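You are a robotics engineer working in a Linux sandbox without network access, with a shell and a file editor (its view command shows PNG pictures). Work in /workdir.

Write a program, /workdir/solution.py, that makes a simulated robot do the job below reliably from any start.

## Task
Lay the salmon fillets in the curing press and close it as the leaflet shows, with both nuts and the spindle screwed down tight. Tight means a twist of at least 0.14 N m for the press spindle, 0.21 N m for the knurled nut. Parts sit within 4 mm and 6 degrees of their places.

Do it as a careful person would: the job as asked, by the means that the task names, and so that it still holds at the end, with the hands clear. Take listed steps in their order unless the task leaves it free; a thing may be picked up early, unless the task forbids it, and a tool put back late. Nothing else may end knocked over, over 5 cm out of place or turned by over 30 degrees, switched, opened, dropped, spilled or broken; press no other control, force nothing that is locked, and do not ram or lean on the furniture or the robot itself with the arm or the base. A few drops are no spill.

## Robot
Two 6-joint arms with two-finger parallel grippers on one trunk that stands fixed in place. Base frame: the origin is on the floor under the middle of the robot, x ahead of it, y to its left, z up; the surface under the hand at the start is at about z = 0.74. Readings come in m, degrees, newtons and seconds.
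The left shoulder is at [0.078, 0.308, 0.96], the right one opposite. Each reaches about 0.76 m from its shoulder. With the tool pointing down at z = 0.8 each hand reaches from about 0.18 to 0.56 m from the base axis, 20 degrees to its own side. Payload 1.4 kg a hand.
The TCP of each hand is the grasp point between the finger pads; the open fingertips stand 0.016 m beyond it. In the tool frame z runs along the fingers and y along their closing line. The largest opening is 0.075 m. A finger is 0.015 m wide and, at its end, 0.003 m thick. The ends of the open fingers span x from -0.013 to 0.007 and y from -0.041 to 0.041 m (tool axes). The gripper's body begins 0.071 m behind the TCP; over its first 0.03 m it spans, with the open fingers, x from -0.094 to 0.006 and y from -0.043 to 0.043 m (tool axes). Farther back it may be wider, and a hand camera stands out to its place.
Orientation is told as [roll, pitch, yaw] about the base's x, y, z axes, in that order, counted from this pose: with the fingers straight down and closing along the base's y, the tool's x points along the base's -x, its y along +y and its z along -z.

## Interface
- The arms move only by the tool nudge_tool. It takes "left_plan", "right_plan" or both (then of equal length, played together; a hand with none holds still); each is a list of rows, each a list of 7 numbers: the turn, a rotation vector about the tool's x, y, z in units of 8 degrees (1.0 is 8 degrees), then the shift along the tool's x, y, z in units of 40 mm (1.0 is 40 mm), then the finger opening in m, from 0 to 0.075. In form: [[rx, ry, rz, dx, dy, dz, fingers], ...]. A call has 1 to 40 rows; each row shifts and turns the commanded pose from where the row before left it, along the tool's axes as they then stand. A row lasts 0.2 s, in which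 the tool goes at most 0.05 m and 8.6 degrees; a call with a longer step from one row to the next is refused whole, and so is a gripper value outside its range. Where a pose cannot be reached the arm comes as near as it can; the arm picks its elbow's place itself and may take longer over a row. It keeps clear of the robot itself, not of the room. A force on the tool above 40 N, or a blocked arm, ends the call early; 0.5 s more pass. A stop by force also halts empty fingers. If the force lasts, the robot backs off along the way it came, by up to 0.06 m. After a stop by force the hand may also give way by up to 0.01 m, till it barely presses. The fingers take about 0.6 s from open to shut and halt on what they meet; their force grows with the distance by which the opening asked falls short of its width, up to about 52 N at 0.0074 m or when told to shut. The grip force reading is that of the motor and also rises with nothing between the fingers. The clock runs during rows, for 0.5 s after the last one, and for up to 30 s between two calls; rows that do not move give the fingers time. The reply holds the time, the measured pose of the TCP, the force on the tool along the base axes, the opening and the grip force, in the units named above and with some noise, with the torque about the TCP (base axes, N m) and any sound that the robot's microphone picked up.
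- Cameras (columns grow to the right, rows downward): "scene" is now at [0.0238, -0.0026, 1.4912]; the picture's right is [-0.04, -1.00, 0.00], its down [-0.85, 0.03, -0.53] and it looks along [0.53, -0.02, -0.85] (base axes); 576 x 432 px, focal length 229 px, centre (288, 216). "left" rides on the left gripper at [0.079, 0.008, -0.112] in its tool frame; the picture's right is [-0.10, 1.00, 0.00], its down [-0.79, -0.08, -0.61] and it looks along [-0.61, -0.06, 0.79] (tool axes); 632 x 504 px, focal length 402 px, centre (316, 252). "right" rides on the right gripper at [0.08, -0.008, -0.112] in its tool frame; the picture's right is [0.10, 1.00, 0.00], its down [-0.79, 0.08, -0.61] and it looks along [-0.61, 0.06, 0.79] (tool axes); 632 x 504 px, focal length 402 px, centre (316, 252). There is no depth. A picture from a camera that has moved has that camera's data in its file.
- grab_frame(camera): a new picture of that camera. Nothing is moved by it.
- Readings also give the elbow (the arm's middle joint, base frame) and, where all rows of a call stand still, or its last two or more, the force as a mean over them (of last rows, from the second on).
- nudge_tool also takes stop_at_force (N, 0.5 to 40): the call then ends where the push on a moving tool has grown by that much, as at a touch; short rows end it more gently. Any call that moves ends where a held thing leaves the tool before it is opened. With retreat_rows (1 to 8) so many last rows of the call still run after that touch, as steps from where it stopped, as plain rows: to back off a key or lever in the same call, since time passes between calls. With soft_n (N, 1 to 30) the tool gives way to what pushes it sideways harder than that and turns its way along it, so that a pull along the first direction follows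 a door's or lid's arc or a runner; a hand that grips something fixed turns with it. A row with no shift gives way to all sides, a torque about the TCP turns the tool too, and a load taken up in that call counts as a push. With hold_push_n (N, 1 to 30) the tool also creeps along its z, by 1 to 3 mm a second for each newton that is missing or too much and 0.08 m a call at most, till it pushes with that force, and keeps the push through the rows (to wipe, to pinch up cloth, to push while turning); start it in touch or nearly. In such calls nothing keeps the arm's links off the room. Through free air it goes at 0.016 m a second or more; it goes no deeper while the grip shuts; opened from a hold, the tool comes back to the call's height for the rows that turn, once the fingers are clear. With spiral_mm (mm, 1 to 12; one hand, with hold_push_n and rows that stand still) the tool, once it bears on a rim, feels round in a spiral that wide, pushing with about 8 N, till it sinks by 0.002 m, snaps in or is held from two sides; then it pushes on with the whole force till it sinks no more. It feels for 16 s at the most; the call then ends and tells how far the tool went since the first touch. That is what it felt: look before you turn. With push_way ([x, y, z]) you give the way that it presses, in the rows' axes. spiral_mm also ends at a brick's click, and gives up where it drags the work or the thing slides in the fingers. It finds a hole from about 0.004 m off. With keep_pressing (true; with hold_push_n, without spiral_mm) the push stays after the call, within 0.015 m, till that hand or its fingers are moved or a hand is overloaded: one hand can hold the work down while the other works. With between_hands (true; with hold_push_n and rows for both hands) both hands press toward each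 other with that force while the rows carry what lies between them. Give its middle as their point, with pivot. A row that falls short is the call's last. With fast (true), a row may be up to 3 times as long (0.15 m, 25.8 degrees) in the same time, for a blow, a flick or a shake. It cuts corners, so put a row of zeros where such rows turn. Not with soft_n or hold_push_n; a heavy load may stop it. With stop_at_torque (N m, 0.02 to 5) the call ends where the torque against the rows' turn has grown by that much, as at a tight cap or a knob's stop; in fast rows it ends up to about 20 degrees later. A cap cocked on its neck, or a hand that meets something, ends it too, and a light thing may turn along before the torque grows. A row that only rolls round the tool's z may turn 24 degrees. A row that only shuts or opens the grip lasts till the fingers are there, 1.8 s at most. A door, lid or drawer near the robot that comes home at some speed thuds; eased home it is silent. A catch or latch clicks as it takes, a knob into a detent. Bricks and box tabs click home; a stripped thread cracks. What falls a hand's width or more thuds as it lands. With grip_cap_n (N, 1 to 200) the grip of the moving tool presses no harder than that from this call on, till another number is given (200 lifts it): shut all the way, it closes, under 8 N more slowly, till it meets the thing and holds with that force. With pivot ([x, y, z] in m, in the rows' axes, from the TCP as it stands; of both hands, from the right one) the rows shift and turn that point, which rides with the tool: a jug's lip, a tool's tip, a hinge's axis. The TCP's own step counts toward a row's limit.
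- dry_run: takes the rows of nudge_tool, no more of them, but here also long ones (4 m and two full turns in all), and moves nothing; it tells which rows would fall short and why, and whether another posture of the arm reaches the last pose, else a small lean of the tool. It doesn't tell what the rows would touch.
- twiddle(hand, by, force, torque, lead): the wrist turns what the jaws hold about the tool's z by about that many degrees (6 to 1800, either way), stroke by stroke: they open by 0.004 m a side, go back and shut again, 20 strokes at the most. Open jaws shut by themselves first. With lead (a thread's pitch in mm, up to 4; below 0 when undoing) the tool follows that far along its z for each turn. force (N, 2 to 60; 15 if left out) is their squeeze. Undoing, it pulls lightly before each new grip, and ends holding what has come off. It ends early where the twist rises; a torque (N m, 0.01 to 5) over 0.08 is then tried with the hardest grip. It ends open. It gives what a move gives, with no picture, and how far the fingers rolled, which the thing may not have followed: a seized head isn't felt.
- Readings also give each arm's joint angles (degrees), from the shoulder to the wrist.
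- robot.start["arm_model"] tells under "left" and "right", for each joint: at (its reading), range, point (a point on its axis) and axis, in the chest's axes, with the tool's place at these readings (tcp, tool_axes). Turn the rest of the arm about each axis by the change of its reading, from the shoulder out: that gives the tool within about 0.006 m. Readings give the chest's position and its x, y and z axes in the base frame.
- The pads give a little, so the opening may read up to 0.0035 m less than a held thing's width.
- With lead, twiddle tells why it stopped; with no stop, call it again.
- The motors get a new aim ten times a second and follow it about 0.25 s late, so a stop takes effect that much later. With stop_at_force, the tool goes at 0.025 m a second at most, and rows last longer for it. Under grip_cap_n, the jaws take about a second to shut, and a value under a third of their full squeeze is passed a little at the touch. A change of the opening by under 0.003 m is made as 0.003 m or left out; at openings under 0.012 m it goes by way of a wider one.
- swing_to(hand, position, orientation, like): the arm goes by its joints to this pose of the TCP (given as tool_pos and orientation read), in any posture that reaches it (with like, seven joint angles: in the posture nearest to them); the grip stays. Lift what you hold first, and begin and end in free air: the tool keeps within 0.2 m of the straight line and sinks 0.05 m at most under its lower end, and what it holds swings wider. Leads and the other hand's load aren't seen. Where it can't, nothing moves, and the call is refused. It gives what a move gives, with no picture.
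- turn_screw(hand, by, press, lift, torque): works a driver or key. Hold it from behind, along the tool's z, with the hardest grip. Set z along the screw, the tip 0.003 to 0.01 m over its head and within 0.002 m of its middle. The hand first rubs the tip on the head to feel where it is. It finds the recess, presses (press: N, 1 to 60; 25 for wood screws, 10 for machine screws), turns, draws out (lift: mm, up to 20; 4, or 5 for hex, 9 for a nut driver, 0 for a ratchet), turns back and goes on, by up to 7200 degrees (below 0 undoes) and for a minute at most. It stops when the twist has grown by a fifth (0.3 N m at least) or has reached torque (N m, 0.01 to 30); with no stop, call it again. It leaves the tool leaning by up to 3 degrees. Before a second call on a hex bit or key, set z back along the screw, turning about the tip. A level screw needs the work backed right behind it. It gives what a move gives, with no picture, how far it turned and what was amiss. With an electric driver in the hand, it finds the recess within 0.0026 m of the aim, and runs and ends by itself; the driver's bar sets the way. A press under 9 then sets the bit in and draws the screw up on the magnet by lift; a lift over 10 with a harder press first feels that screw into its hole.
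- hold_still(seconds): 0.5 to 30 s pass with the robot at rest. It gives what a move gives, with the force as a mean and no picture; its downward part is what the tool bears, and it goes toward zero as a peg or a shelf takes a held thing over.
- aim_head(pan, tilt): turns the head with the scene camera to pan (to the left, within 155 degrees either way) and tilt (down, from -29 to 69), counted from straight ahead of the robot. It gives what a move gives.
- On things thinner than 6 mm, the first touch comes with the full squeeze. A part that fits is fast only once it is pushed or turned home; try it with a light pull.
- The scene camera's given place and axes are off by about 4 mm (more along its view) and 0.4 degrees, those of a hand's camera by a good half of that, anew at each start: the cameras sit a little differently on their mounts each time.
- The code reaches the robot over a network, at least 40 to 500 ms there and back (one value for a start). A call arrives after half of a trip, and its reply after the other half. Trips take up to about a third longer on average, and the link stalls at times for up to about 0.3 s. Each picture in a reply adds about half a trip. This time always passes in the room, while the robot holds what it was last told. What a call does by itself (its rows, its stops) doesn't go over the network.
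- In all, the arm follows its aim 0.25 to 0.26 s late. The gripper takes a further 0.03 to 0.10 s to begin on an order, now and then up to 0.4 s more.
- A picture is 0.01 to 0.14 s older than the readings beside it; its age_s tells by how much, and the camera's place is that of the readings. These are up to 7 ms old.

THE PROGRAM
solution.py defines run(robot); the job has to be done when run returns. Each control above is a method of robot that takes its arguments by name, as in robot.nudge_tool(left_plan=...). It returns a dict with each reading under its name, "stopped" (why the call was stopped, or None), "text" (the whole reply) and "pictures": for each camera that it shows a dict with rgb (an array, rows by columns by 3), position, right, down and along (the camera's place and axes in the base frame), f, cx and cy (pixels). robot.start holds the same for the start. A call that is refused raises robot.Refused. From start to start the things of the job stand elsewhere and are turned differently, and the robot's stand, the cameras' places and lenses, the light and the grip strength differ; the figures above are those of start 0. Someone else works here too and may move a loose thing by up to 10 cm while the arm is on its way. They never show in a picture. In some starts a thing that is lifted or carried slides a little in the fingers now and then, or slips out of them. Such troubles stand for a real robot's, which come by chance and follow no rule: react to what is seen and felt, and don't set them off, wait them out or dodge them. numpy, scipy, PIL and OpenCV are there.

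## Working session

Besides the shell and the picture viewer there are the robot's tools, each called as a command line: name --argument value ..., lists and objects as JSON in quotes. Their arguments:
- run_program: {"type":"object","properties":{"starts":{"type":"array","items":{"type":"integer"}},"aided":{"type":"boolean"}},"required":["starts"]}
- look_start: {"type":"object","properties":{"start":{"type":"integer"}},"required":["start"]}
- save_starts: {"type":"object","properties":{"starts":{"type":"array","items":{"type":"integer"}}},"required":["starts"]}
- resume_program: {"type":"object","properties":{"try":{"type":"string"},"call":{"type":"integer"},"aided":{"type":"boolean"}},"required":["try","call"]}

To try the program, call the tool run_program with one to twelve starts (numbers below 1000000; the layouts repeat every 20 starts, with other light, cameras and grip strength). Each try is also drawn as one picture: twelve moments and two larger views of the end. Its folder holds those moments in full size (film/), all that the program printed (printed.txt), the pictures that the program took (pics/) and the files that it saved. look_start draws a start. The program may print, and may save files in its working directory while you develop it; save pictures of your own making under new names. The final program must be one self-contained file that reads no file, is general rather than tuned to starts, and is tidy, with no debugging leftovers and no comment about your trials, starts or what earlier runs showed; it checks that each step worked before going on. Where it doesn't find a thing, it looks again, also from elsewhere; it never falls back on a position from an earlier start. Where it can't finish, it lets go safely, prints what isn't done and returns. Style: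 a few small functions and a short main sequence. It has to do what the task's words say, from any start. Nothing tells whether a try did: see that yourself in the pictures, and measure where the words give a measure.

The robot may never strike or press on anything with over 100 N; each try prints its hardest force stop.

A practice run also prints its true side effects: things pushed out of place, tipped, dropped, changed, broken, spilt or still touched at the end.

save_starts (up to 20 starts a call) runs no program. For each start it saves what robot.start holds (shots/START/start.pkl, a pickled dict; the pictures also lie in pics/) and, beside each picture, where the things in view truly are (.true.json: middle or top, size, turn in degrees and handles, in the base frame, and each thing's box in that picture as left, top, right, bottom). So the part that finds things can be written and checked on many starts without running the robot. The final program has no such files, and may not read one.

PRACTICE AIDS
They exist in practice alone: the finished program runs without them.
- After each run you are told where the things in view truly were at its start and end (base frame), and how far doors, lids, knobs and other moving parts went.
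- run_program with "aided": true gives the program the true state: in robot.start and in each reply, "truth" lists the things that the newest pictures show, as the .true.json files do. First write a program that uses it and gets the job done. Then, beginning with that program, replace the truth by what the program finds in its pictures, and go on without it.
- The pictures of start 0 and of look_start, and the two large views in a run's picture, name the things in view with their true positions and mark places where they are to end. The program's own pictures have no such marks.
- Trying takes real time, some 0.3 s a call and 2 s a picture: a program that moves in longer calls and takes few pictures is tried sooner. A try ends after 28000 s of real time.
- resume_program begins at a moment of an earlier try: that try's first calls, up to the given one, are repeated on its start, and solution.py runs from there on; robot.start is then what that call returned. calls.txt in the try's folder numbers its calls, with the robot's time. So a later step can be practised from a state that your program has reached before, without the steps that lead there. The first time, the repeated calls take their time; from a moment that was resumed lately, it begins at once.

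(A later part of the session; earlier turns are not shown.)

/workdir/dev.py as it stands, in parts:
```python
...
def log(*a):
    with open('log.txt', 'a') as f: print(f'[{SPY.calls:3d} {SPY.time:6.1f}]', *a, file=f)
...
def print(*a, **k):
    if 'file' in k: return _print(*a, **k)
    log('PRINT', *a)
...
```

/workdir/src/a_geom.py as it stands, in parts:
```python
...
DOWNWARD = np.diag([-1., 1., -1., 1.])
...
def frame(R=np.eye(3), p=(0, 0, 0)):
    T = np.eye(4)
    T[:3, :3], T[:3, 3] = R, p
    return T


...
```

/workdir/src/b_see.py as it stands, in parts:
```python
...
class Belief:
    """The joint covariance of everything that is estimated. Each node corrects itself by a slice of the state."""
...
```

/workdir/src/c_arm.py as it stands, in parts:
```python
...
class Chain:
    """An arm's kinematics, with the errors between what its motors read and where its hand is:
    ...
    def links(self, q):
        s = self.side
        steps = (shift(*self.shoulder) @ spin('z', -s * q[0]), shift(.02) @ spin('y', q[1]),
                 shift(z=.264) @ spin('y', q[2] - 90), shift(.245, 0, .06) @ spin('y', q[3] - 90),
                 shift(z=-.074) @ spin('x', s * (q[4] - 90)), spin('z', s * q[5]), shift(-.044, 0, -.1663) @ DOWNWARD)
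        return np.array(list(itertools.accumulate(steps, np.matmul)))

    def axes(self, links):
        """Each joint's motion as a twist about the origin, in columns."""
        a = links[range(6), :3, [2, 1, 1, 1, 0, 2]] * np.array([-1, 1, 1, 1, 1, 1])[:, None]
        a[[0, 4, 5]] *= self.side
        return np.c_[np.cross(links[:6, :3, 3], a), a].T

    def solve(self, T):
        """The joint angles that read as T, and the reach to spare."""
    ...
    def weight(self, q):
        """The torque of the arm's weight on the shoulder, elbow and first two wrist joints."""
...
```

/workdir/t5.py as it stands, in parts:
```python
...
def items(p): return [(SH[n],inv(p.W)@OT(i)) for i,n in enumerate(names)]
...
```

```bash
cd /workdir && head -90 runs/018_start0/log.txt | cut -c1-220
```

```text
[ 11   26.2] look l 0.5s w75.0 | low:
[ 13   30.9] look l 0.3s w75.0 | low:
[ 15   36.5] look l 0.3s w75.0 | low:
[ 17   41.3] look l 0.2s w75.0 | low:
[ 19   44.3] look l 0.2s w75.0 | low:
[ 23   52.7] look r 0.4s w75.0 | low:
[ 25   57.1] look r 0.2s w75.0 | low:
[ 27   62.6] look r 0.3s w75.0 | low:
[ 29   66.5] look r 0.4s w75.0 | low: fillet0.5 cucumb0.5
[ 31   69.6] look r 0.2s w75.0 | low: block0.5
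[ 32   71.2] SNAP survey
[ 33   74.9] view l dish cost 1.1 dist 0.29 az 147 el 43 2s
[ 35   80.7] look l 0.3s w75.0 dish 0.85 err[-1. -1. -1.] tilt 0/0 | low:
[ 35   80.7] TAKE dish [411.7 310.3 739.4] left cost 0.3 tilt -0 skew 0 swing 0 open 24 at [ 0.  57.8 24. ]
[ 37   84.5] look l 0.3s w25.0 dish 0.70 err[-1. -1. -1.] tilt 0/0 | low:
[ 39   87.5] look l 0.1s w25.0 dish 0.77 err[-1. -1. -1.] tilt 0/0 | low:
[ 42   91.2] look l 0.3s w2.7 dish 0.61 err[ 0. -0.  3.] tilt 3/1 inhand [-2.2 58.7 25.1] | low:
[ 44   97.8] look l 0.2s w2.7 dish 0.72 err[0. 1. 3.] tilt 1/3 inhand [-1.7 58.8 24.5] | low:
[ 44   97.8] view r dish cost 1.3 dist 0.34 az -106 el 23 1s
[ 46  104.6] look l 0.2s w2.7 dish 0.73 err[1. 1. 4.] tilt 1/3 inhand [-1.6 58.8 24.4] | low:
[ 47  104.6] look r 0.4s w75.0 dish 0.67 err[-0.  2.  3.] tilt 2/3 inhand [-0.8 57.6 24.3] | low: nut0.5
[ 49  107.4] look l 0.2s w2.7 dish 0.84 err[0. 1. 3.] tilt 1/1 inhand [-1.4 57.4 24.9] | low:
[ 50  107.4] look r 0.4s w75.0 dish 0.61 err[-0.  1.  3.] tilt 1/1 inhand [-1.  57.6 24.5] | low: nut0.5
[ 59  123.5] trim [ 2.9 -4.4 -3.1]6.1 -> [-2.4 -0.9 -0.4]2.8 9 calls
[ 60  123.5] look l 0.2s w2.7 dish 0.86 err[-0.  1.  2.] tilt 0/1 inhand [-0.8 57.5 25.3] | low:
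[ 61  123.5] look r 0.2s w75.0 dish 0.75 err[-0. -0.  1.] tilt 1/1 inhand [-1.1 57.4 26.4] | low: nut0.5 rack0.4
[ 66  132.6] trim [-1.9 -0.4  2.3]2.5 -> [ 0.1  1.2 -0.2]1.4 5 calls
[ 70  142.8] view l dish cost 1.2 dist 0.29 az 115 el 43 2s
[ 72  147.9] look l 0.3s w75.0 dish 0.70 err[-1.  1.  2.] tilt 3/3 | low:
[ 72  147.9] PRINT curing dish: the curing dish has moved
[ 72  147.9] view l dish cost 1.0 dist 0.29 az 115 el 43 2s
[ 74  152.6] look l 0.4s w75.0 dish 0.67 err[-1.  1.  2.] tilt 3/3 | low:
[ 74  152.6] NOT SEATED dish [-2.2 -5.2  7.1] turn 3.7 lean 2.9
[ 74  152.6] TAKE dish [490.1  48.  771.3] left cost 0.1 tilt -0 skew 0 swing 0 open 24 at [ 0.  57.8 24. ]
[ 76  156.6] look l 0.2s w24.3 dish 0.88 err[-1.  1.  1.] tilt 3/3 | low:
[ 78  159.4] look l 0.2s w24.3 dish 0.86 err[-0.  1.  1.] tilt 3/3 | low:
[ 81  163.1] look l 0.4s w2.7 dish 0.84 err[-0. -0.  2.] tilt 2/2 inhand [-5.2 57.3 27.4] | low: plate0.1
[ 83  165.5] look l 0.2s w2.7 dish 0.82 err[-0. -1.  1.] tilt 1/1 inhand [-5.3 57.3 27.4] | low:
[ 83  165.5] view r dish cost 1.3 dist 0.34 az -106 el 23 1s
[ 85  172.3] look l 0.2s w2.7 dish 0.82 err[-0. -1.  1.] tilt 1/1 inhand [-5.4 57.3 27.4] | low:
[ 86  172.3] look r 0.2s w75.0 dish 0.71 err[-0. -0.  1.] tilt 1/1 inhand [-5.1 56.9 27.4] | low:
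[ 88  175.0] look l 0.2s w2.7 dish 0.80 err[-1. -1.  0.] tilt 0/1 inhand [-5.2 56.9 27.3] | low:
[ 89  175.0] look r 0.3s w75.0 dish 0.85 err[ 2.  4. -1.] tilt 1/1 inhand [-0.5 59.5 29.1] | low:
[ 96  187.6] trim [-3.3 -4.6  2.1]6.3 -> [ 0.3  0.8 -0.8]1.3 7 calls
[ 97  187.6] look l 0.2s w2.7 dish 0.72 err[ 1.  2. -1.] tilt 1/0 inhand [-3.1 59.  28.8] | low:
[ 98  187.6] look r 0.3s w75.0 dish 0.62 err[1. 2. 0.] tilt 1/0 inhand [-2.9 59.1 27.7] | low:
[101  193.6] trim [ 0.8  2.8 -1.5]4.0 -> [-0.3  0.8  0. ]1.1 3 calls
[102  193.6] look l 0.2s w2.7 dish 0.81 err[1. 2. 1.] tilt 1/1 inhand [-3.2 58.8 27.7] | low:
[103  193.6] look r 0.2s w75.0 dish 0.81 err[ 1.  2. -0.] tilt 1/1 inhand [-3.5 58.7 28.3] | low:
[106  199.4] trim [0.6 1.7 0.9]2.3 -> [-1.  -0.5 -0.4]1.3 3 calls
[110  209.9] view l dish cost 1.2 dist 0.29 az 150 el 43 2s
[112  216.1] look l 0.3s w75.0 dish 0.80 err[-0. -0.  0.] tilt 0/0 | low:
[112  216.1] SEATED dish [-1.3 -1.   0.5] turn 0.0 lean 0.5
[113  217.8] SNAP 0 curing dish
[113  217.8] view l rack cost 0.7 dist 0.28 az -179 el 45 2s
[115  223.3] look l 0.2s w75.0 rack 0.99 err[-0. -0. -0.] tilt 0/0 | low:
[115  223.3] TAKE rack [552.6 307.3 740.2] left cost 2.1 tilt 30 skew 0 swing 0 open 54 at [84.2  0.  45. ]
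[117  227.9] look l 0.1s w54.0 rack 0.92 err[-0. -0. -0.] tilt 0/0 | low:
[119  230.8] look l 0.1s w54.0 rack 0.75 err[-0. -0. -0.] tilt 0/0 | low:
[120  232.8] trim [-2.6 -0.1 -1.2]2.7 -> [0.2 0.1 0.5]0.3 1 calls
[123  236.6] look l 0.2s w31.1 rack 0.77 err[ 0. -0.  1.] tilt 0/1 inhand [92.3 -0.3  1.7] | low:
[126  248.2] look l 0.3s w31.1 rack 0.75 err[-1. -1.  1.] tilt 0/0 inhand [92.3 -0.3  1.5] | low:
[126  248.2] view r rack cost 0.9 dist 0.27 az -175 el 26 1s
[126  248.2] PRINT drain rack: the right arm has no clear way
[126  248.2] SPOT [440. 300. 740.] 0
[128  257.9] look l 0.2s w31.1 rack 0.75 err[ 0. -1. -1.] tilt 0/0 inhand [92.3 -0.3  1.5] | low:
[131  263.9] view l rack cost 0.8 dist 0.28 az 180 el 45 2s
[133  268.5] look l 0.3s w75.0 rack 0.97 err[-0. -0. -0.] tilt 0/0 | low:
[133  268.5] TAKE rack [439.2 299.9 739.8] left cost 1.6 tilt 30 skew 0 swing 0 open 54 at [84.2  0.  45. ]
[135  271.4] look l 0.2s w54.0 rack 0.90 err[-0. -0. -0.] tilt 0/0 | low:
[137  274.3] look l 0.2s w54.0 rack 0.77 err[ 0. -0. -1.] tilt 0/0 | low:
[140  278.0] look l 0.3s w31.2 rack 0.76 err[ 1. -1. -0.] tilt 0/0 inhand [93.  -0.2  3.7] | low:
[142  285.9] look l 0.3s w31.2 rack 0.72 err[-0.  0.  0.] tilt 5/5 inhand [93.5  0.  11.7] | low:
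[142  285.9] view r rack cost 0.9 dist 0.27 az -176 el 26 1s
[142  285.9] PRINT drain rack: the right arm has no clear way
[142  285.9] SPOT [440. 300. 740.] 0
[144  295.6] look l 0.2s w31.2 rack 0.73 err[-0. -1. -1.] tilt 1/1 inhand [93.6  0.1 11.9] | low:
[147  302.1] view l rack cost 0.8 dist 0.28 az 177 el 51 2s
[149  306.7] look l 0.2s w75.0 rack 0.96 err[-1. -1. -0.] tilt 0/0 | low:
[149  306.7] TAKE rack [438.5 298.3 739.9] left cost 1.6 tilt 30 skew 0 swing 0 open 54 at [84.2  0.  45. ]
[151  309.7] look l 0.2s w54.0 rack 0.79 err[-1. -1. -0.] tilt 0/0 | low:
[153  312.6] look l 0.2s w54.0 rack 0.76 err[-0. -1. -1.] tilt 0/0 | low:
[156  317.9] trim [ 1.2 -1.2  1.1]1.8 -> [-0.9  0.9 -1.1]1.5 3 calls
[159  321.3] look l 0.3s w31.1 rack 0.77 err[-1. -2. -0.] tilt 0/0 inhand [93.8 -0.8  1.8] | low:
[161  329.2] look l 0.3s w31.1 rack 0.79 err[-1. -0.  0.] tilt 0/0 inhand [93.8 -0.7  1.8] | low:
[161  329.2] view r rack cost 0.9 dist 0.27 az -176 el 26 1s
[161  329.2] PRINT drain rack: the right arm has no clear way
[161  329.2] SPOT [440. 300. 740.] 0
[163  338.8] look l 0.2s w31.1 rack 0.75 err[ 0. -1. -1.] tilt 0/0 inhand [93.6 -0.6  1.8] | low:
[166  344.8] view l rack cost 0.8 dist 0.28 az 177 el 51 2s
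```

```bash
cd /workdir && sed -n 10,70p runs/018_start5/log.txt | cut -c1-200
```

```text
[ 31   68.3] look r 0.2s w75.0 | low:
[ 32   69.8] SNAP survey
[ 33   73.2] view l dish cost 1.1 dist 0.29 az -125 el 43 2s
[ 35   77.9] look l 0.2s w75.0 dish 0.82 err[ 1. -0. -1.] tilt 0/0 | low:
[ 35   77.9] TAKE dish [370.2 413.5 739.8] left cost 0.2 tilt -0 skew 0 swing 0 open 24 at [ -0.  -57.8  24. ]
[ 37   81.0] look l 0.3s w24.1 dish 0.66 err[ -3. -54.   0.] tilt 1/0 | low:
[ 37   81.0] PRINT curing dish: the curing dish has moved
[ 37   81.0] view l dish cost 1.1 dist 0.29 az -125 el 43 2s
[ 39   85.8] look l 1.3s w74.9 dish 1.00 err[ 3.  3. -1.] tilt 0/0 | low:
[ 39   85.8] PRINT curing dish: the curing dish has moved
[ 39   85.8] view l dish cost 0.9 dist 0.29 az -116 el 43 2s
[ 41   91.0] look l 0.2s w74.9 dish 0.82 err[ 3.  3. -1.] tilt 1/0 | low:
[ 41   91.0] TAKE dish [367.8 468.9 739.8] left cost 0.1 tilt -0 skew 0 swing 0 open 24 at [ -0.  -57.8  24. ]
[ 43   93.8] look l 0.3s w24.1 dish 0.57 err[ 2.  3. -1.] tilt 1/0 | low:
[ 45   96.7] look l 0.3s w24.1 dish 0.71 err[ 2.  3. -1.] tilt 1/0 | low:
[ 46   98.8] trim [-2.9 -2.   1.5]3.7 -> [-0.3  0.5 -0.8]0.9 1 calls
[ 49  102.0] look l 0.4s w2.7 dish 0.46 err[ 1.  2. -1.] tilt 1/1 inhand [-3.5 57.8 28.8] | low: dish0.5
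[ 52  112.8] look l 0.3s w2.7 dish 0.83 err[ 1. -1. -0.] tilt 1/2 inhand [-2.6 57.9 27.8] | low:
[ 52  112.8] view r dish cost 1.3 dist 0.34 az -100 el 23 1s
[ 54  119.7] look l 0.2s w2.7 dish 0.86 err[ 1. -0. -0.] tilt 1/2 inhand [-2.4 57.9 27.7] | low:
[ 55  119.7] look r 0.2s w75.0 dish 0.73 err[1. 1. 0.] tilt 2/2 inhand [-1.5 57.3 27.6] | low:
[ 56  122.1] trim [ 4.8 -1.5  2.8]5.5 -> [-0.7  0.2 -0.3]1.3 1 calls
[ 58  123.7] look l 0.2s w2.7 dish 0.91 err[-0. -1. -0.] tilt 0/0 inhand [-1.6 57.3 27.5] | low:
[ 59  123.7] look r 0.3s w75.0 dish 0.69 err[-0. -0. -1.] tilt 0/0 inhand [-1.3 57.3 27.8] | low: rack0.2
[ 63  131.1] trim [-0.8 -1.8 -0.5]2.5 -> [0.2 0.7 0.3]0.9 4 calls
[ 67  141.6] view l dish cost 1.2 dist 0.29 az 122 el 43 2s
[ 69  147.3] look l 0.3s w74.3 dish 0.71 err[ 1. -1.  1.] tilt 1/0 | low:
[ 69  147.3] SEATED dish [-1.1 -1.5  0.9] turn 0.0 lean 1.3
[ 70  148.8] SNAP 0 curing dish
[ 70  148.8] view l rack cost 0.7 dist 0.27 az -170 el 26 2s
[ 72  156.3] look l 0.2s w74.3 rack 0.99 err[ 2. -0. -0.] tilt 0/0 | low:
[ 72  156.3] TAKE rack [513.6 381.  740.5] left cost 1.7 tilt 30 skew 0 swing 0 open 54 at [84.2  0.  45. ]
[ 74  160.8] look l 0.1s w54.3 rack 0.90 err[ 2. -0. -0.] tilt 0/0 | low:
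[ 76  163.6] look l 0.2s w54.3 rack 0.81 err[ 2. -0. -0.] tilt 0/0 | low:
[ 77  165.5] trim [-1.8 -0.5  0.1]1.9 -> [-0.9 -0.3 -0.1]1.0 1 calls
[ 80  168.7] look l 0.2s w31.2 rack 0.80 err[2. 0. 1.] tilt 1/1 inhand [92.3  0.4  1.9] | low:
[ 83  179.9] look l 0.3s w31.2 rack 0.71 err[ 1.  0. -0.] tilt 1/0 inhand [92.9  0.4  1.9] | low:
[ 83  179.9] view r rack cost 0.9 dist 0.27 az -170 el 26 1s
[ 83  179.9] PRINT drain rack: the right arm has no clear way
[ 83  179.9] SPOT [434.2 366.  740. ] 10
[ 85  189.7] look l 0.2s w31.2 rack 0.75 err[ 1.  0. -1.] tilt 0/0 inhand [92.6  0.4  1.8] | low:
[ 88  195.7] view l rack cost 0.8 dist 0.28 az -170 el 45 2s
[ 90  200.2] look l 0.2s w75.0 rack 0.96 err[ 1.  0. -1.] tilt 0/0 | low:
[ 90  200.2] TAKE rack [434.  366.5 740.1] left cost 1.6 tilt 30 skew 0 swing 0 open 54 at [84.2  0.  45. ]
[ 92  203.1] look l 0.2s w54.0 rack 0.92 err[ 1.  0. -1.] tilt 0/0 | low:
[ 94  205.7] look l 0.2s w54.0 rack 0.80 err[ 1.  0. -1.] tilt 0/0 | low:
[ 95  207.7] trim [ 1.2 -0.1 -1.9]1.6 -> [-0.6  0.5 -0.2]0.9 1 calls
[ 98  211.4] look l 0.3s w31.2 rack 0.75 err[ 2.  0. -0.] tilt 0/0 inhand [92.9  0.3  3.1] | low:
[100  219.2] look l 0.4s w31.2 rack 0.70 err[ 1. -0.  1.] tilt 0/0 inhand [92.9  0.3  3. ] | low:
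[100  219.2] view r rack cost 0.9 dist 0.27 az -170 el 26 2s
[100  219.2] PRINT drain rack: the right arm has no clear way
[100  219.2] SPOT [434.2 366.  740. ] 10
[102  229.2] look l 0.2s w31.2 rack 0.80 err[ 2.  0. -1.] tilt 0/0 inhand [92.9  0.3  3.1] | low:
[105  235.0] view l rack cost 0.8 dist 0.28 az -173 el 51 2s
[107  239.7] look l 0.3s w75.0 rack 0.96 err[ 1.  0. -0.] tilt 0/0 | low:
[107  239.7] TAKE rack [433.7 365.7 740.6] left cost 1.9 tilt 30 skew 0 swing 0 open 54 at [84.2  0.  45. ]
[109  242.7] look l 0.2s w54.0 rack 0.80 err[ 1.  0. -0.] tilt 0/0 | low:
[111  245.4] look l 0.2s w54.0 rack 0.78 err[ 2.  0. -0.] tilt 0/0 | low:
[114  250.7] trim [ 0.8 -1.3 -0.1]1.5 -> [-0.1  0.4  0.3]0.6 3 calls
[117  254.4] look l 0.3s w31.2 rack 0.76 err[ 1. -1. -1.] tilt 0/0 inhand [94.6 -0.6  2. ] | low:
[119  262.3] look l 0.3s w31.2 rack 0.74 err[1. 0. 0.] tilt 0/1 inhand [94.6 -0.5  1.9] | low:
```

```bash
cd /workdir && grep -A1 -E "^(6[5-9]|70) nudge" runs/018_start0/calls_full.txt | cut -c1-330; ls runs/018_start0/film | head -20; cat mont.py
```

```text
65 nudge_tool {'left_plan': 5} 
    time: 130.9 | left_tool_pos: [0.4207, 0.0587, 0.7976] | left_orientation: [-0.7, -4.2, -88.4] | left_force: [5.8, -4.7, -4.6] | left_mean force: [5.92, -3.77, -3.89] | left_wrist_torque: [0.01, 0.18, 0.0] | left_width: 0.0027 | left_grasp_force: 52.1 | left_joint angles: [36.9, 48.6, 0.0, 77.0, 52.3, 86.3, -51.5] | left_elbo
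66 nudge_tool {'left_plan': 5} 
    time: 132.6 | left_tool_pos: [0.4226, 0.056, 0.7984] | left_orientation: [-0.4, -4.4, -88.6] | left_force: [-4.9, 5.1, -1.3] | left_mean force: [-5.17, 4.18, -1.55] | left_wrist_torque: [-0.01, 0.2, -0.04] | left_width: 0.0027 | left_grasp_force: 52.4 | left_joint angles: [37.0, 48.8, 0.0, 76.4, 52.3, 86.3, -51.5] | left_elb
67 nudge_tool {'left_plan': 7} 
    time: 134.7 | left_tool_pos: [0.4258, 0.0559, 0.7899] | left_orientation: [0.7, -4.0, -88.6] | left_force: [-1.9, -0.3, 6.3] | left_mean force: [-2.8, 1.34, 6.71] | left_wrist_torque: [-0.44, -0.46, -0.1] | left_width: 0.0029 | left_grasp_force: 51.7 | left_joint angles: [37.2, 49.6, 0.0, 77.0, 50.3, 87.4, -51.4] | left_elbo
68 nudge_tool {'left_plan': 2} 
    time: 135.7 | left_tool_pos: [0.4289, 0.0546, 0.7881] | left_orientation: [1.3, -4.3, -88.6] | left_force: [-1.2, 0.1, 2.3] | left_mean force: [-1.03, 0.44, 2.55] | left_wrist_torque: [-0.01, 0.07, 0.02] | left_width: 0.0108 | left_grasp_force: 0.0 | left_joint angles: [37.1, 49.8, 0.0, 77.1, 49.3, 87.4, -51.4] | left_elbow:
69 nudge_tool {'left_plan': 7} 
    time: 137.8 | left_tool_pos: [0.433, 0.0534, 0.825] | left_orientation: [2.4, -4.2, -88.2] | left_force: [0.7, -0.3, -2.2] | left_mean force: [0.22, -0.56, -2.68] | left_wrist_torque: [-0.08, -0.03, 0.0] | left_width: 0.0108 | left_grasp_force: 0.0 | left_joint angles: [37.2, 47.0, 0.0, 73.4, 55.1, 88.3, -50.8] | left_elbow:
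70 nudge_tool {'right_plan': 22} 
    time: 142.8 | left_tool_pos: [0.4331, 0.0535, 0.825] | left_orientation: [2.4, -4.2, -88.2] | left_force: [1.1, -0.5, -2.8] | left_mean force: [0.14, -0.31, -2.9] | left_wrist_torque: [-0.07, 0.03, 0.03] | left_width: 0.0108 | left_grasp_force: 0.0 | left_joint angles: [37.2, 47.0, 0.0, 73.4, 55.1, 88.3, -50.8] | left_elbow:
00_0s.png
01_26s.png
02_53s.png
03_81s.png
04_110s.png
05_143s.png
06_194s.png
07_246s.png
08_313s.png
09_397s.png
10_496s.png
11_604s.png
import sys,cv2,numpy as np,os
def mont(fs,out='pics/a.png',cols=3,scale=1.,crop=None,label=True):
    ims=[]
    for f in fs:
        im=cv2.imread(f) if isinstance(f,str) else f
        if crop: im=im[crop[1]:crop[3],crop[0]:crop[2]]
        im=cv2.resize(im,None,fx=scale,fy=scale,interpolation=cv2.INTER_CUBIC if scale>1 else cv2.INTER_AREA)
        if label and isinstance(f,str): cv2.putText(im,os.path.basename(f)[:-4],(4,14),0,.45,(0,255,255),1)
        ims.append(im)
    h=max(i.shape[0] for i in ims);w=max(i.shape[1] for i in ims)
    W=np.zeros((h*((len(ims)+cols-1)//cols),w*min(cols,len(ims)),3),np.uint8)
    for k,i in enumerate(ims): W[h*(k//cols):h*(k//cols)+i.shape[0],w*(k%cols):w*(k%cols)+i.shape[1]]=i
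    cv2.imwrite('/workdir/'+out,W)
if __name__=='__main__':
    mont(sys.argv[3:],cols=int(sys.argv[1]),scale=float(sys.argv[2]))
```

```bash
cd /workdir && python3 - <<'E'
import cv2,numpy as np
a=[cv2.resize(cv2.imread(f'runs/018_start0/d{n:04d}.jpg'),None,fx=.55,fy=.55,interpolation=cv2.INTER_AREA) for n in (60,61,72,89)]
cv2.imwrite('pics/a.png',np.vstack([np.hstack(a[:2]),np.hstack(a[2:])]))
E
```

```text
(no output)
```

View /workdir/pics/a.png

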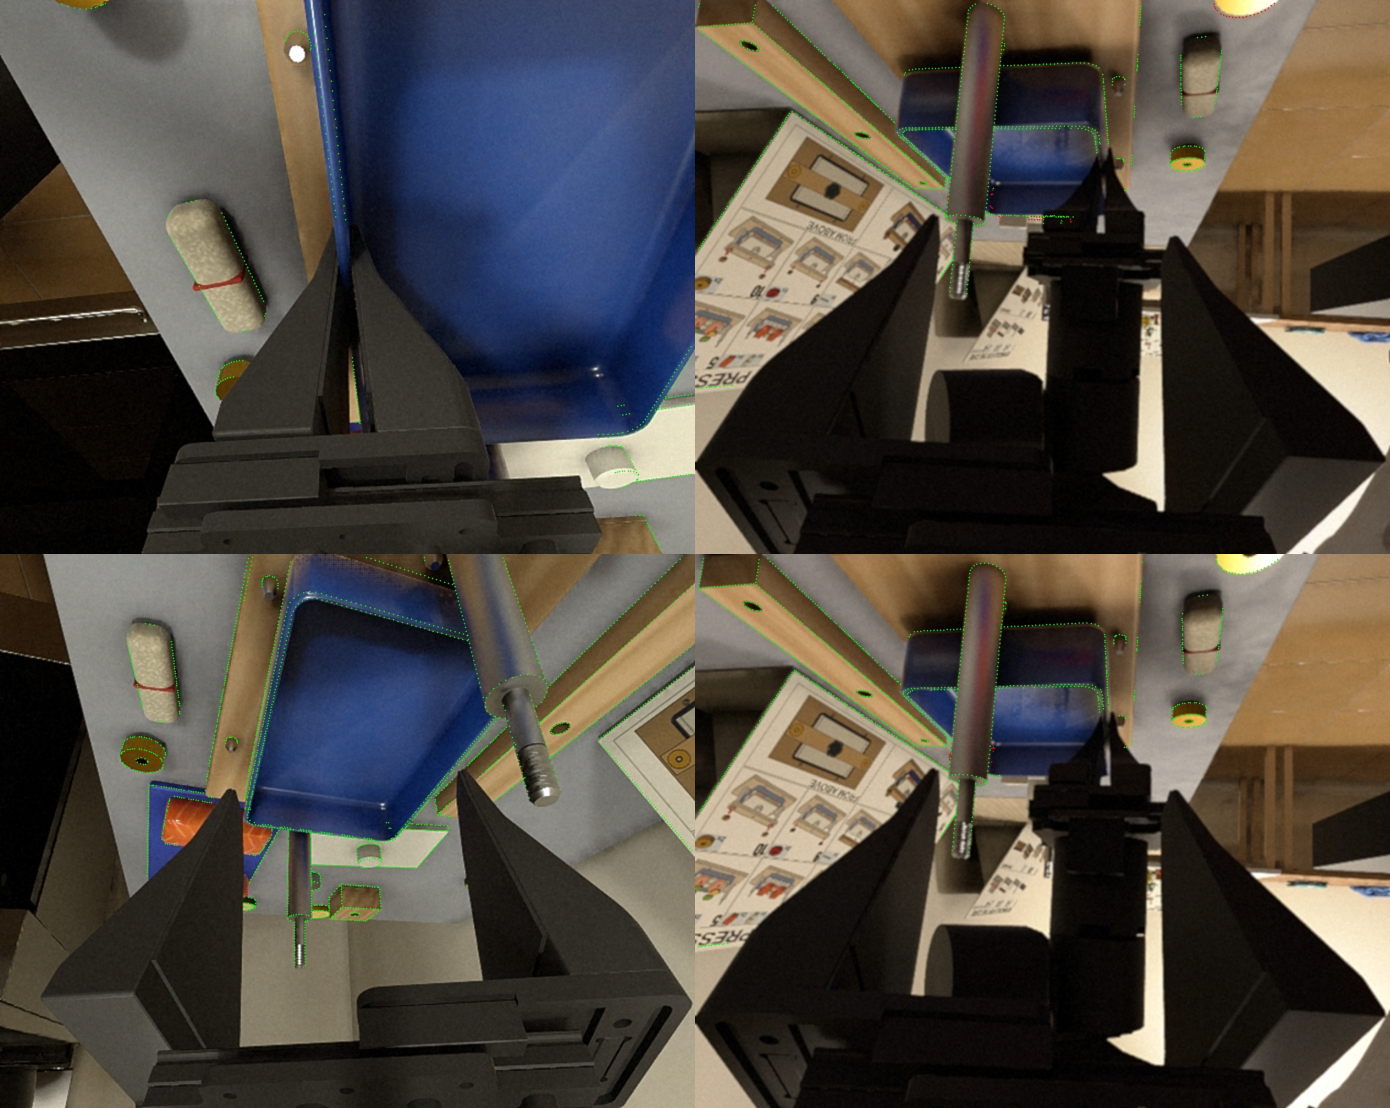

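```bash
cd /workdir && head -c 900 runs/018_start0/calls.txt; echo; ls runs/018_start0 | grep -v jpg; cat lib.py | head -30; grep -A1 -E "^66 nudge" runs/018_start0/calls_full.txt
```

```text
1 3.2 s nudge_tool
2 3.4 s grab_frame
3 7.2 s nudge_tool
4 10.5 s nudge_tool
5 10.7 s grab_frame
6 14.5 s nudge_tool
7 15.7 s aim_head
8 15.8 s grab_frame
9 26.2 s nudge_tool
10 26.4 s grab_frame
11 26.8 s grab_frame
12 30.9 s nudge_tool
13 31.0 s grab_frame
14 36.5 s nudge_tool
15 36.7 s grab_frame
16 41.3 s nudge_tool
17 41.5 s grab_frame
18 44.3 s nudge_tool
19 44.5 s grab_frame
20 48.2 s nudge_tool
21 52.7 s nudge_tool
22 52.9 s grab_frame
23 53.3 s grab_frame
24 57.1 s nudge_tool
25 57.2 s grab_frame
26 62.6 s nudge_tool
27 62.8 s grab_frame
28 66.5 s nudge_tool
29 66.6 s grab_frame
30 69.6 s nudge_tool
31 69.7 s grab_frame
32 71.2 s hold_still
33 74.9 s nudge_tool
34 80.7 s nudge_tool
35 80.9 s grab_frame
36 84.5 s nudge_tool
37 84.7 s grab_frame
38 87.5 s nudge_tool
39 87.7 s grab_frame
40 89.1 s nudge_tool
41 91.2 s nudge_tool
42 91.4 s grab_frame
43 97.8 s nudge_tool
44 98.0 s g
calls.txt
calls_full.txt
film
film.png
log.txt
pics
printed.txt
snap_217.8.pkl
snap_71.2.pkl
solution.py
import os,sys,pickle,json,glob,time
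for f in sorted(glob.glob('/workdir/src/*.py')): exec(compile(open(f).read(),f,'exec'))
np.set_printoptions(precision=3,suppress=True,linewidth=170)
from mont import mont
import base as B_
def pics(run):
    L=[e for e in pickle.load(open(f'{run}/log.pkl','rb')) if e['kind']=='pic']
    for e in L: e['cam']['rgb']=cv2.imread(f"{run}/{e['file']}")[...,::-1].copy()
    return L
def truth(L):
    out=[]
    for e in L:
        for t in (e.get('truth') or []):
            if not any(o['name']==t['name'] and np.allclose(o['centre'],t['centre'],atol=.003) for o in out): out.append(t)
    return out
def top(view,z=.748,res=.002,x=(.25,.95),y=(-.65,.65)):
    Y,X=np.meshgrid(np.arange(y[1],y[0],-res),np.arange(x[1],x[0],-res))
    u=view.pixels(apply(inv(view.owner.camera),np.dstack([X,Y,0*X+z]))).astype(np.float32)
    return cv2.remap(view.rgb[...,::-1],u[...,0],u[...,1],cv2.INTER_CUBIC)
def overlay(view,things,S=1,col=(0,255,0),im=None,only=None):
    if im is None: im=cv2.resize(view.rgb[...,::-1],None,fx=S,fy=S,interpolation=cv2.INTER_CUBIC)
    for t in only or things:
        P,D=view.outline(t,things)
        for u in view.pixels(apply(inv(view.owner.camera)@t.pose,P)):
            x,y=np.round((u+.5)*S-.5).astype(int)
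            if 0<=y<im.shape[0] and 0<=x<im.shape[1]: im[y,x]=col
    return im
STARTS=(0,1,2,5,6,9,12,13,14,17)
KINDS={k.name:k for k in list(globals().values()) if isinstance(k,Kind)}
def true_place(t):
66 nudge_tool {'left_plan': 5} 
    time: 132.6 | left_tool_pos: [0.4226, 0.056, 0.7984] | left_orientation: [-0.4, -4.4, -88.6] | left_force: [-4.9, 5.1, -1.3] | left_mean force: [-5.17, 4.18, -1.55] | left_wrist_torque: [-0.01, 0.2, -0.04] | left_width: 0.0027 | left_grasp_force: 52.4 | left_joint angles: [37.0, 48.8, 0.0, 76.4, 52.3, 86.3, -51.5] | left_elbow: [0.2352, 0.1681, 1.1339] | right_tool_pos: [0.4225, -0.1219, 0.8992] | right_orientation: [0.7, -45.4, 71.7] | right_force: [-0.5, 0.3, 1.9] | right_mean force: [-0.06, 0.29, 1.98] | right_wrist_torque: [-0.08, 0.1, -0.06] | right_width: 0.075 | right_grasp_force: 0.0 | right_joint angles: [15.7, 14.1, 0.0, 114.0, 23.0, 53.4, -46.6] | right_elbow: [0.1409, -0.277, 1.2161] | left joints allow a turn about the tool's z of: [60.0, -170.0] | chest position: [0.0, -0.0001, 0.9601] | chest axes: [[1.0, 0.0, 0.0], [0.0, 1.0, 0.0], [0.0, 0.0, 1.0]] | head pan, tilt: [0.0, 54.0]
```

```bash
cd /workdir && ls runs/*/log.pkl; python3 - <<'E'
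import pickle,glob
for f in sorted(glob.glob('runs/*/log.pkl')):
    L=pickle.load(open(f,'rb')); 
    import collections
    print(f,collections.Counter(e['kind'] for e in L))
L=pickle.load(open(f,'rb'))
for k in set(e['kind'] for e in L):
    e=[e for e in L if e['kind']==k][0]; print(k,{a:(list(b.keys()) if isinstance(b,dict) else type(b).__name__) for a,b in e.items()})
E
```

```text
runs/005_start3/log.pkl
runs/006_start23/log.pkl
runs/006_start3/log.pkl
runs/007_start0/log.pkl
runs/007_start1/log.pkl
runs/007_start12/log.pkl
runs/007_start13/log.pkl
runs/007_start14/log.pkl
runs/007_start17/log.pkl
runs/007_start2/log.pkl
runs/007_start5/log.pkl
runs/007_start6/log.pkl
runs/007_start9/log.pkl
runs/005_start3/log.pkl Counter({'move': 54, 'pic': 40})
runs/006_start23/log.pkl Counter({'move': 343, 'pic': 60})
runs/006_start3/log.pkl Counter({'move': 343, 'pic': 60})
runs/007_start0/log.pkl Counter({'move': 28, 'pic': 13})
runs/007_start1/log.pkl Counter({'move': 28, 'pic': 13})
runs/007_start12/log.pkl Counter({'move': 28, 'pic': 13})
runs/007_start13/log.pkl Counter({'move': 28, 'pic': 13})
runs/007_start14/log.pkl Counter({'move': 28, 'pic': 13})
runs/007_start17/log.pkl Counter({'move': 28, 'pic': 13})
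runs/007_start2/log.pkl Counter({'move': 28, 'pic': 13})
runs/007_start5/log.pkl Counter({'move': 28, 'pic': 13})
runs/007_start6/log.pkl Counter({'move': 28, 'pic': 13})
runs/007_start9/log.pkl Counter({'move': 28, 'pic': 13})
pic {'kind': 'str', 'h': 'str', 'cmd': ['left', 'right'], 'last': ['stopped', 'text', 'time', 'left_tool_pos', 'left_orientation', 'left_force', 'left_mean force', 'left_wrist_torque', 'left_width', 'left_grasp_force', 'left_joint angles', 'left_elbow', 'right_tool_pos', 'right_orientation', 'right_force', 'right_mean force', 'right_wrist_torque', 'right_width', 'right_grasp_force', 'right_joint angles', 'right_elbow', "left joints allow a turn about the tool's z of", 'chest position', 'chest axes', 'head pan, tilt', 'truth'], 'file': 'str', 'truth': 'list', 'cam': ['position', 'right', 'down', 'along', 'f', 'cx', 'cy', 'age_s']}
move {'kind': 'str', 'h': 'str', 'cmd': ['left', 'right'], 'last': ['stopped', 'text', 'time', 'left_tool_pos', 'left_orientation', 'left_force', 'left_wrist_torque', 'left_width', 'left_grasp_force', 'left_joint angles', 'left_elbow', 'right_tool_pos', 'right_orientation', 'right_force', 'right_wrist_torque', 'right_width', 'right_grasp_force', 'right_joint angles', 'right_elbow', "left joints allow a turn about the tool's z of", 'chest position', 'chest axes', 'head pan, tilt', 'truth']}
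```

```bash
cd /workdir && cat > t22.py <<'E'
from lib import *
for run in ['runs/006_start3','runs/006_start23']+sorted(glob.glob('runs/007*'))[:4]:
  L=[e for e in pickle.load(open(run+'/log.pkl','rb')) if e['kind']=='move']
  for h in ('left','right'):
    c=Chain(h,Belief()); D=[];TAU=[];G=[];Q=[]
    for e in L:
        r=e['last']
        if e['h']!=h or r['stopped']: continue
        R=Rotation.from_euler('xyz',r[h+'_orientation'],degrees=True).as_matrix()
        T=frame(R,r[h+'_tool_pos'])@DOWNWARD
        q=c.solve(T)[0]; a,sp=c.solve(e['cmd'][h])
        if sp<.003 or abs(a-q).max()>4: continue
        f=np.array(r.get(h+'_mean force',r[h+'_force'])); m=np.array(r[h+'_wrist_torque'])
        ax=c.axes(c.links(q)); tau=ax.T@np.r_[f,m+np.cross(T[:3,3],f)]
        D.append(a-q);TAU.append(tau);G.append(np.r_[0,c.weight(q),0]);Q.append(q)
    if len(D)<10: continue
    D,TAU,G=map(np.array,(D,TAU,G))
    print(run,h,len(D))
    for j in range(6):
        A=np.c_[D[:,j],G[:,j],np.ones(len(D))]; x=np.linalg.lstsq(A,TAU[:,j],rcond=None)[0]
        print('  j',j,'k Nm/deg,g,c',x,'res',np.std(A@x-TAU[:,j]).round(3),'sd tau',TAU[:,j].std().round(3),'mean',TAU[:,j].mean().round(3),'sd d',D[:,j].std().round(2),'mean d',D[:,j].mean().round(2))
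E
python3 t22.py | head -64
```

```text
runs/006_start3 left 177
  j 0 k Nm/deg,g,c [ 0.1485  0.     -0.017 ] res 0.194 sd tau 0.195 mean -0.007 sd d 0.13 mean d 0.07
  j 1 k Nm/deg,g,c [-0.5148  0.1158 -0.6887] res 0.466 sd tau 0.499 mean 0.15 sd d 0.27 mean d 0.02
  j 2 k Nm/deg,g,c [ 0.5118 -0.543   3.2496] res 1.027 sd tau 1.056 mean 0.277 sd d 0.33 mean d -0.18
  j 3 k Nm/deg,g,c [ 0.1112 -0.121   0.2195] res 0.762 sd tau 0.766 mean 0.196 sd d 0.5 mean d 0.1
  j 4 k Nm/deg,g,c [-0.0252  0.0987  0.0019] res 0.075 sd tau 0.077 mean 0.001 sd d 0.37 mean d 0.04
  j 5 k Nm/deg,g,c [-0.0471  0.     -0.0083] res 0.097 sd tau 0.103 mean -0.014 sd d 0.71 mean d 0.13
runs/006_start3 right 166
  j 0 k Nm/deg,g,c [ 0.1101  0.     -0.0134] res 0.196 sd tau 0.196 mean -0.009 sd d 0.13 mean d 0.04
  j 1 k Nm/deg,g,c [-0.1511  0.0622 -0.2963] res 0.489 sd tau 0.495 mean 0.2 sd d 0.22 mean d -0.05
  j 2 k Nm/deg,g,c [-0.347   0.0786  0.0112] res 1.044 sd tau 1.05 mean 0.433 sd d 0.32 mean d -0.0
  j 3 k Nm/deg,g,c [0.1522 0.0956 0.3074] res 0.767 sd tau 0.774 mean 0.324 sd d 0.66 mean d -0.09
  j 4 k Nm/deg,g,c [-0.0301  0.1539  0.005 ] res 0.076 sd tau 0.081 mean 0.001 sd d 0.48 mean d 0.13
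  j 5 k Nm/deg,g,c [-0.0847  0.     -0.0067] res 0.094 sd tau 0.112 mean -0.013 sd d 0.71 mean d 0.07
runs/006_start23 left 177
  j 0 k Nm/deg,g,c [-0.0145  0.     -0.0056] res 0.19 sd tau 0.19 mean -0.006 sd d 0.19 mean d 0.04
  j 1 k Nm/deg,g,c [ 0.1036  0.0198 -0.0194] res 0.487 sd tau 0.489 mean 0.119 sd d 0.33 mean d -0.07
  j 2 k Nm/deg,g,c [-0.2136 -0.0317  0.329 ] res 1.049 sd tau 1.052 mean 0.156 sd d 0.42 mean d 0.02
  j 3 k Nm/deg,g,c [0.3262 0.2641 0.0245] res 0.728 sd tau 0.752 mean 0.09 sd d 0.57 mean d -0.03
  j 4 k Nm/deg,g,c [-0.0252  0.0566 -0.0053] res 0.073 sd tau 0.074 mean -0.007 sd d 0.4 mean d 0.06
  j 5 k Nm/deg,g,c [-0.0475  0.      0.0072] res 0.082 sd tau 0.09 mean 0.003 sd d 0.77 mean d 0.09
runs/006_start23 right 166
  j 0 k Nm/deg,g,c [0.167  0.     0.0077] res 0.227 sd tau 0.228 mean 0.012 sd d 0.15 mean d 0.02
  j 1 k Nm/deg,g,c [-0.1597  0.0537 -0.2586] res 0.487 sd tau 0.493 mean 0.169 sd d 0.35 mean d -0.03
  j 2 k Nm/deg,g,c [-0.1453 -0.0473  0.4506] res 1.002 sd tau 1.006 mean 0.225 sd d 0.56 mean d -0.19
  j 3 k Nm/deg,g,c [0.1372 0.0694 0.1032] res 0.741 sd tau 0.746 mean 0.144 sd d 0.72 mean d 0.13
  j 4 k Nm/deg,g,c [-0.0544 -0.0139 -0.0109] res 0.085 sd tau 0.088 mean -0.017 sd d 0.47 mean d 0.11
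  j 5 k Nm/deg,g,c [-0.0633  0.      0.0039] res 0.093 sd tau 0.103 mean 0.013 sd d 0.68 mean d -0.15
runs/007_start0 left 14
  j 0 k Nm/deg,g,c [-0.0548  0.     -0.0333] res 0.168 sd tau 0.168 mean -0.033 sd d 0.12 mean d -0.01
  j 1 k Nm/deg,g,c [ 1.1997  0.0562 -0.3486] res 0.372 sd tau 0.58 mean 0.089 sd d 0.31 mean d 0.02
  j 2 k Nm/deg,g,c [-2.5806 -0.9081  4.4663] res 1.066 sd tau 1.427 mean -0.257 sd d 0.33 mean d -0.09
  j 3 k Nm/deg,g,c [-0.4601 -0.8102  0.1148] res 1.092 sd tau 1.127 mean -0.164 sd d 0.68 mean d -0.2
  j 4 k Nm/deg,g,c [-0.059   0.4376  0.0115] res 0.052 sd tau 0.068 mean 0.008 sd d 0.35 mean d 0.06
  j 5 k Nm/deg,g,c [0.0435 0.     0.0047] res 0.083 sd tau 0.089 mean 0.003 sd d 0.78 mean d -0.03
runs/007_start0 right 14
  j 0 k Nm/deg,g,c [2.408  0.     0.3035] res 0.225 sd tau 0.285 mean 0.047 sd d 0.07 mean d -0.11
  j 1 k Nm/deg,g,c [ 0.6733  0.1865 -1.124 ] res 0.49 sd tau 0.677 mean 0.421 sd d 0.28 mean d 0.13
  j 2 k Nm/deg,g,c [-3.6641  1.468  -8.3915] res 1.314 sd tau 1.551 mean 0.374 sd d 0.24 mean d -0.21
  j 3 k Nm/deg,g,c [ 1.1849  2.6683 -1.1593] res 1.033 sd tau 1.205 mean 0.272 sd d 0.88 mean d 0.15
  j 4 k Nm/deg,g,c [ 0.0644  0.6778 -0.0383] res 0.094 sd tau 0.113 mean -0.032 sd d 0.21 mean d 0.09
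  j 5 k Nm/deg,g,c [-0.0502  0.     -0.0513] res 0.104 sd tau 0.115 mean -0.033 sd d 0.94 mean d -0.37
runs/007_start1 left 14
  j 0 k Nm/deg,g,c [-0.1142  0.      0.0333] res 0.168 sd tau 0.17 mean 0.035 sd d 0.21 mean d -0.02
  j 1 k Nm/deg,g,c [ 0.1375  0.165  -1.1548] res 0.427 sd tau 0.498 mean 0.013 sd d 0.57 mean d -0.4
  j 2 k Nm/deg,g,c [ 0.5162 -1.3536  6.5255] res 1.12 sd tau 1.433 mean -0.54 sd d 1.16 mean d 0.61
  j 3 k Nm/deg,g,c [-1.2549 -1.9788  0.0798] res 0.882 sd tau 1.18 mean -0.386 sd d 0.69 mean d -0.36
  j 4 k Nm/deg,g,c [-0.0609  0.1476 -0.0161] res 0.07 sd tau 0.071 mean -0.02 sd d 0.11 mean d 0.07
  j 5 k Nm/deg,g,c [ 0.0357  0.     -0.0133] res 0.089 sd tau 0.095 mean -0.012 sd d 0.95 mean d 0.05
runs/007_start1 right 14
  j 0 k Nm/deg,g,c [-0.2512  0.      0.0166] res 0.186 sd tau 0.19 mean 0.068 sd d 0.16 mean d -0.2
  j 1 k Nm/deg,g,c [ 0.5075  0.1309 -0.9589] res 0.369 sd tau 0.562 mean 0.194 sd d 0.56 mean d 0.26
  j 2 k Nm/deg,g,c [-0.9174  0.3569 -2.0659] res 1.246 sd tau 1.509 mean 0.334 sd d 0.89 mean d -0.5
  j 3 k Nm/deg,g,c [ 0.5735  1.2955 -0.3239] res 1.125 sd tau 1.236 mean 0.328 sd d 0.69 mean d 0.09
  j 4 k Nm/deg,g,c [-0.1372  0.126  -0.0348] res 0.068 sd tau 0.08 mean -0.029 sd d 0.3 mean d -0.04
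  j 5 k Nm/deg,g,c [-0.018   0.     -0.0527] res 0.089 sd tau 0.091 mean -0.048 sd d 0.89 mean d -0.24
runs/007_start12 left 14
  j 0 k Nm/deg,g,c [ 0.1314  0.     -0.0143] res 0.144 sd tau 0.146 mean -0.014 sd d 0.18 mean d -0.0
  j 1 k Nm/deg,g,c [ 1.2038  0.1295 -0.8603] res 0.28 sd tau 0.522 mean 0.219 sd d 0.24 mean d 0.11
  j 2 k Nm/deg,g,c [-1.9972  0.4929 -3.0558] res 1.301 sd tau 1.495 mean 0.138 sd d 0.3 mean d -0.25
  j 3 k Nm/deg,g,c [ 0.7754  1.9585 -0.7604] res 1.007 sd tau 1.174 mean 0.126 sd d 0.6 mean d -0.03
  j 4 k Nm/deg,g,c [-0.3495  0.3684 -0.0026] res 0.069 sd tau 0.087 mean -0.008 sd d 0.12 mean d 0.01
  j 5 k Nm/deg,g,c [ 0.031   0.     -0.0336] res 0.048 sd tau 0.055 mean -0.026 sd d 0.89 mean d 0.26
runs/007_start12 right 14
```

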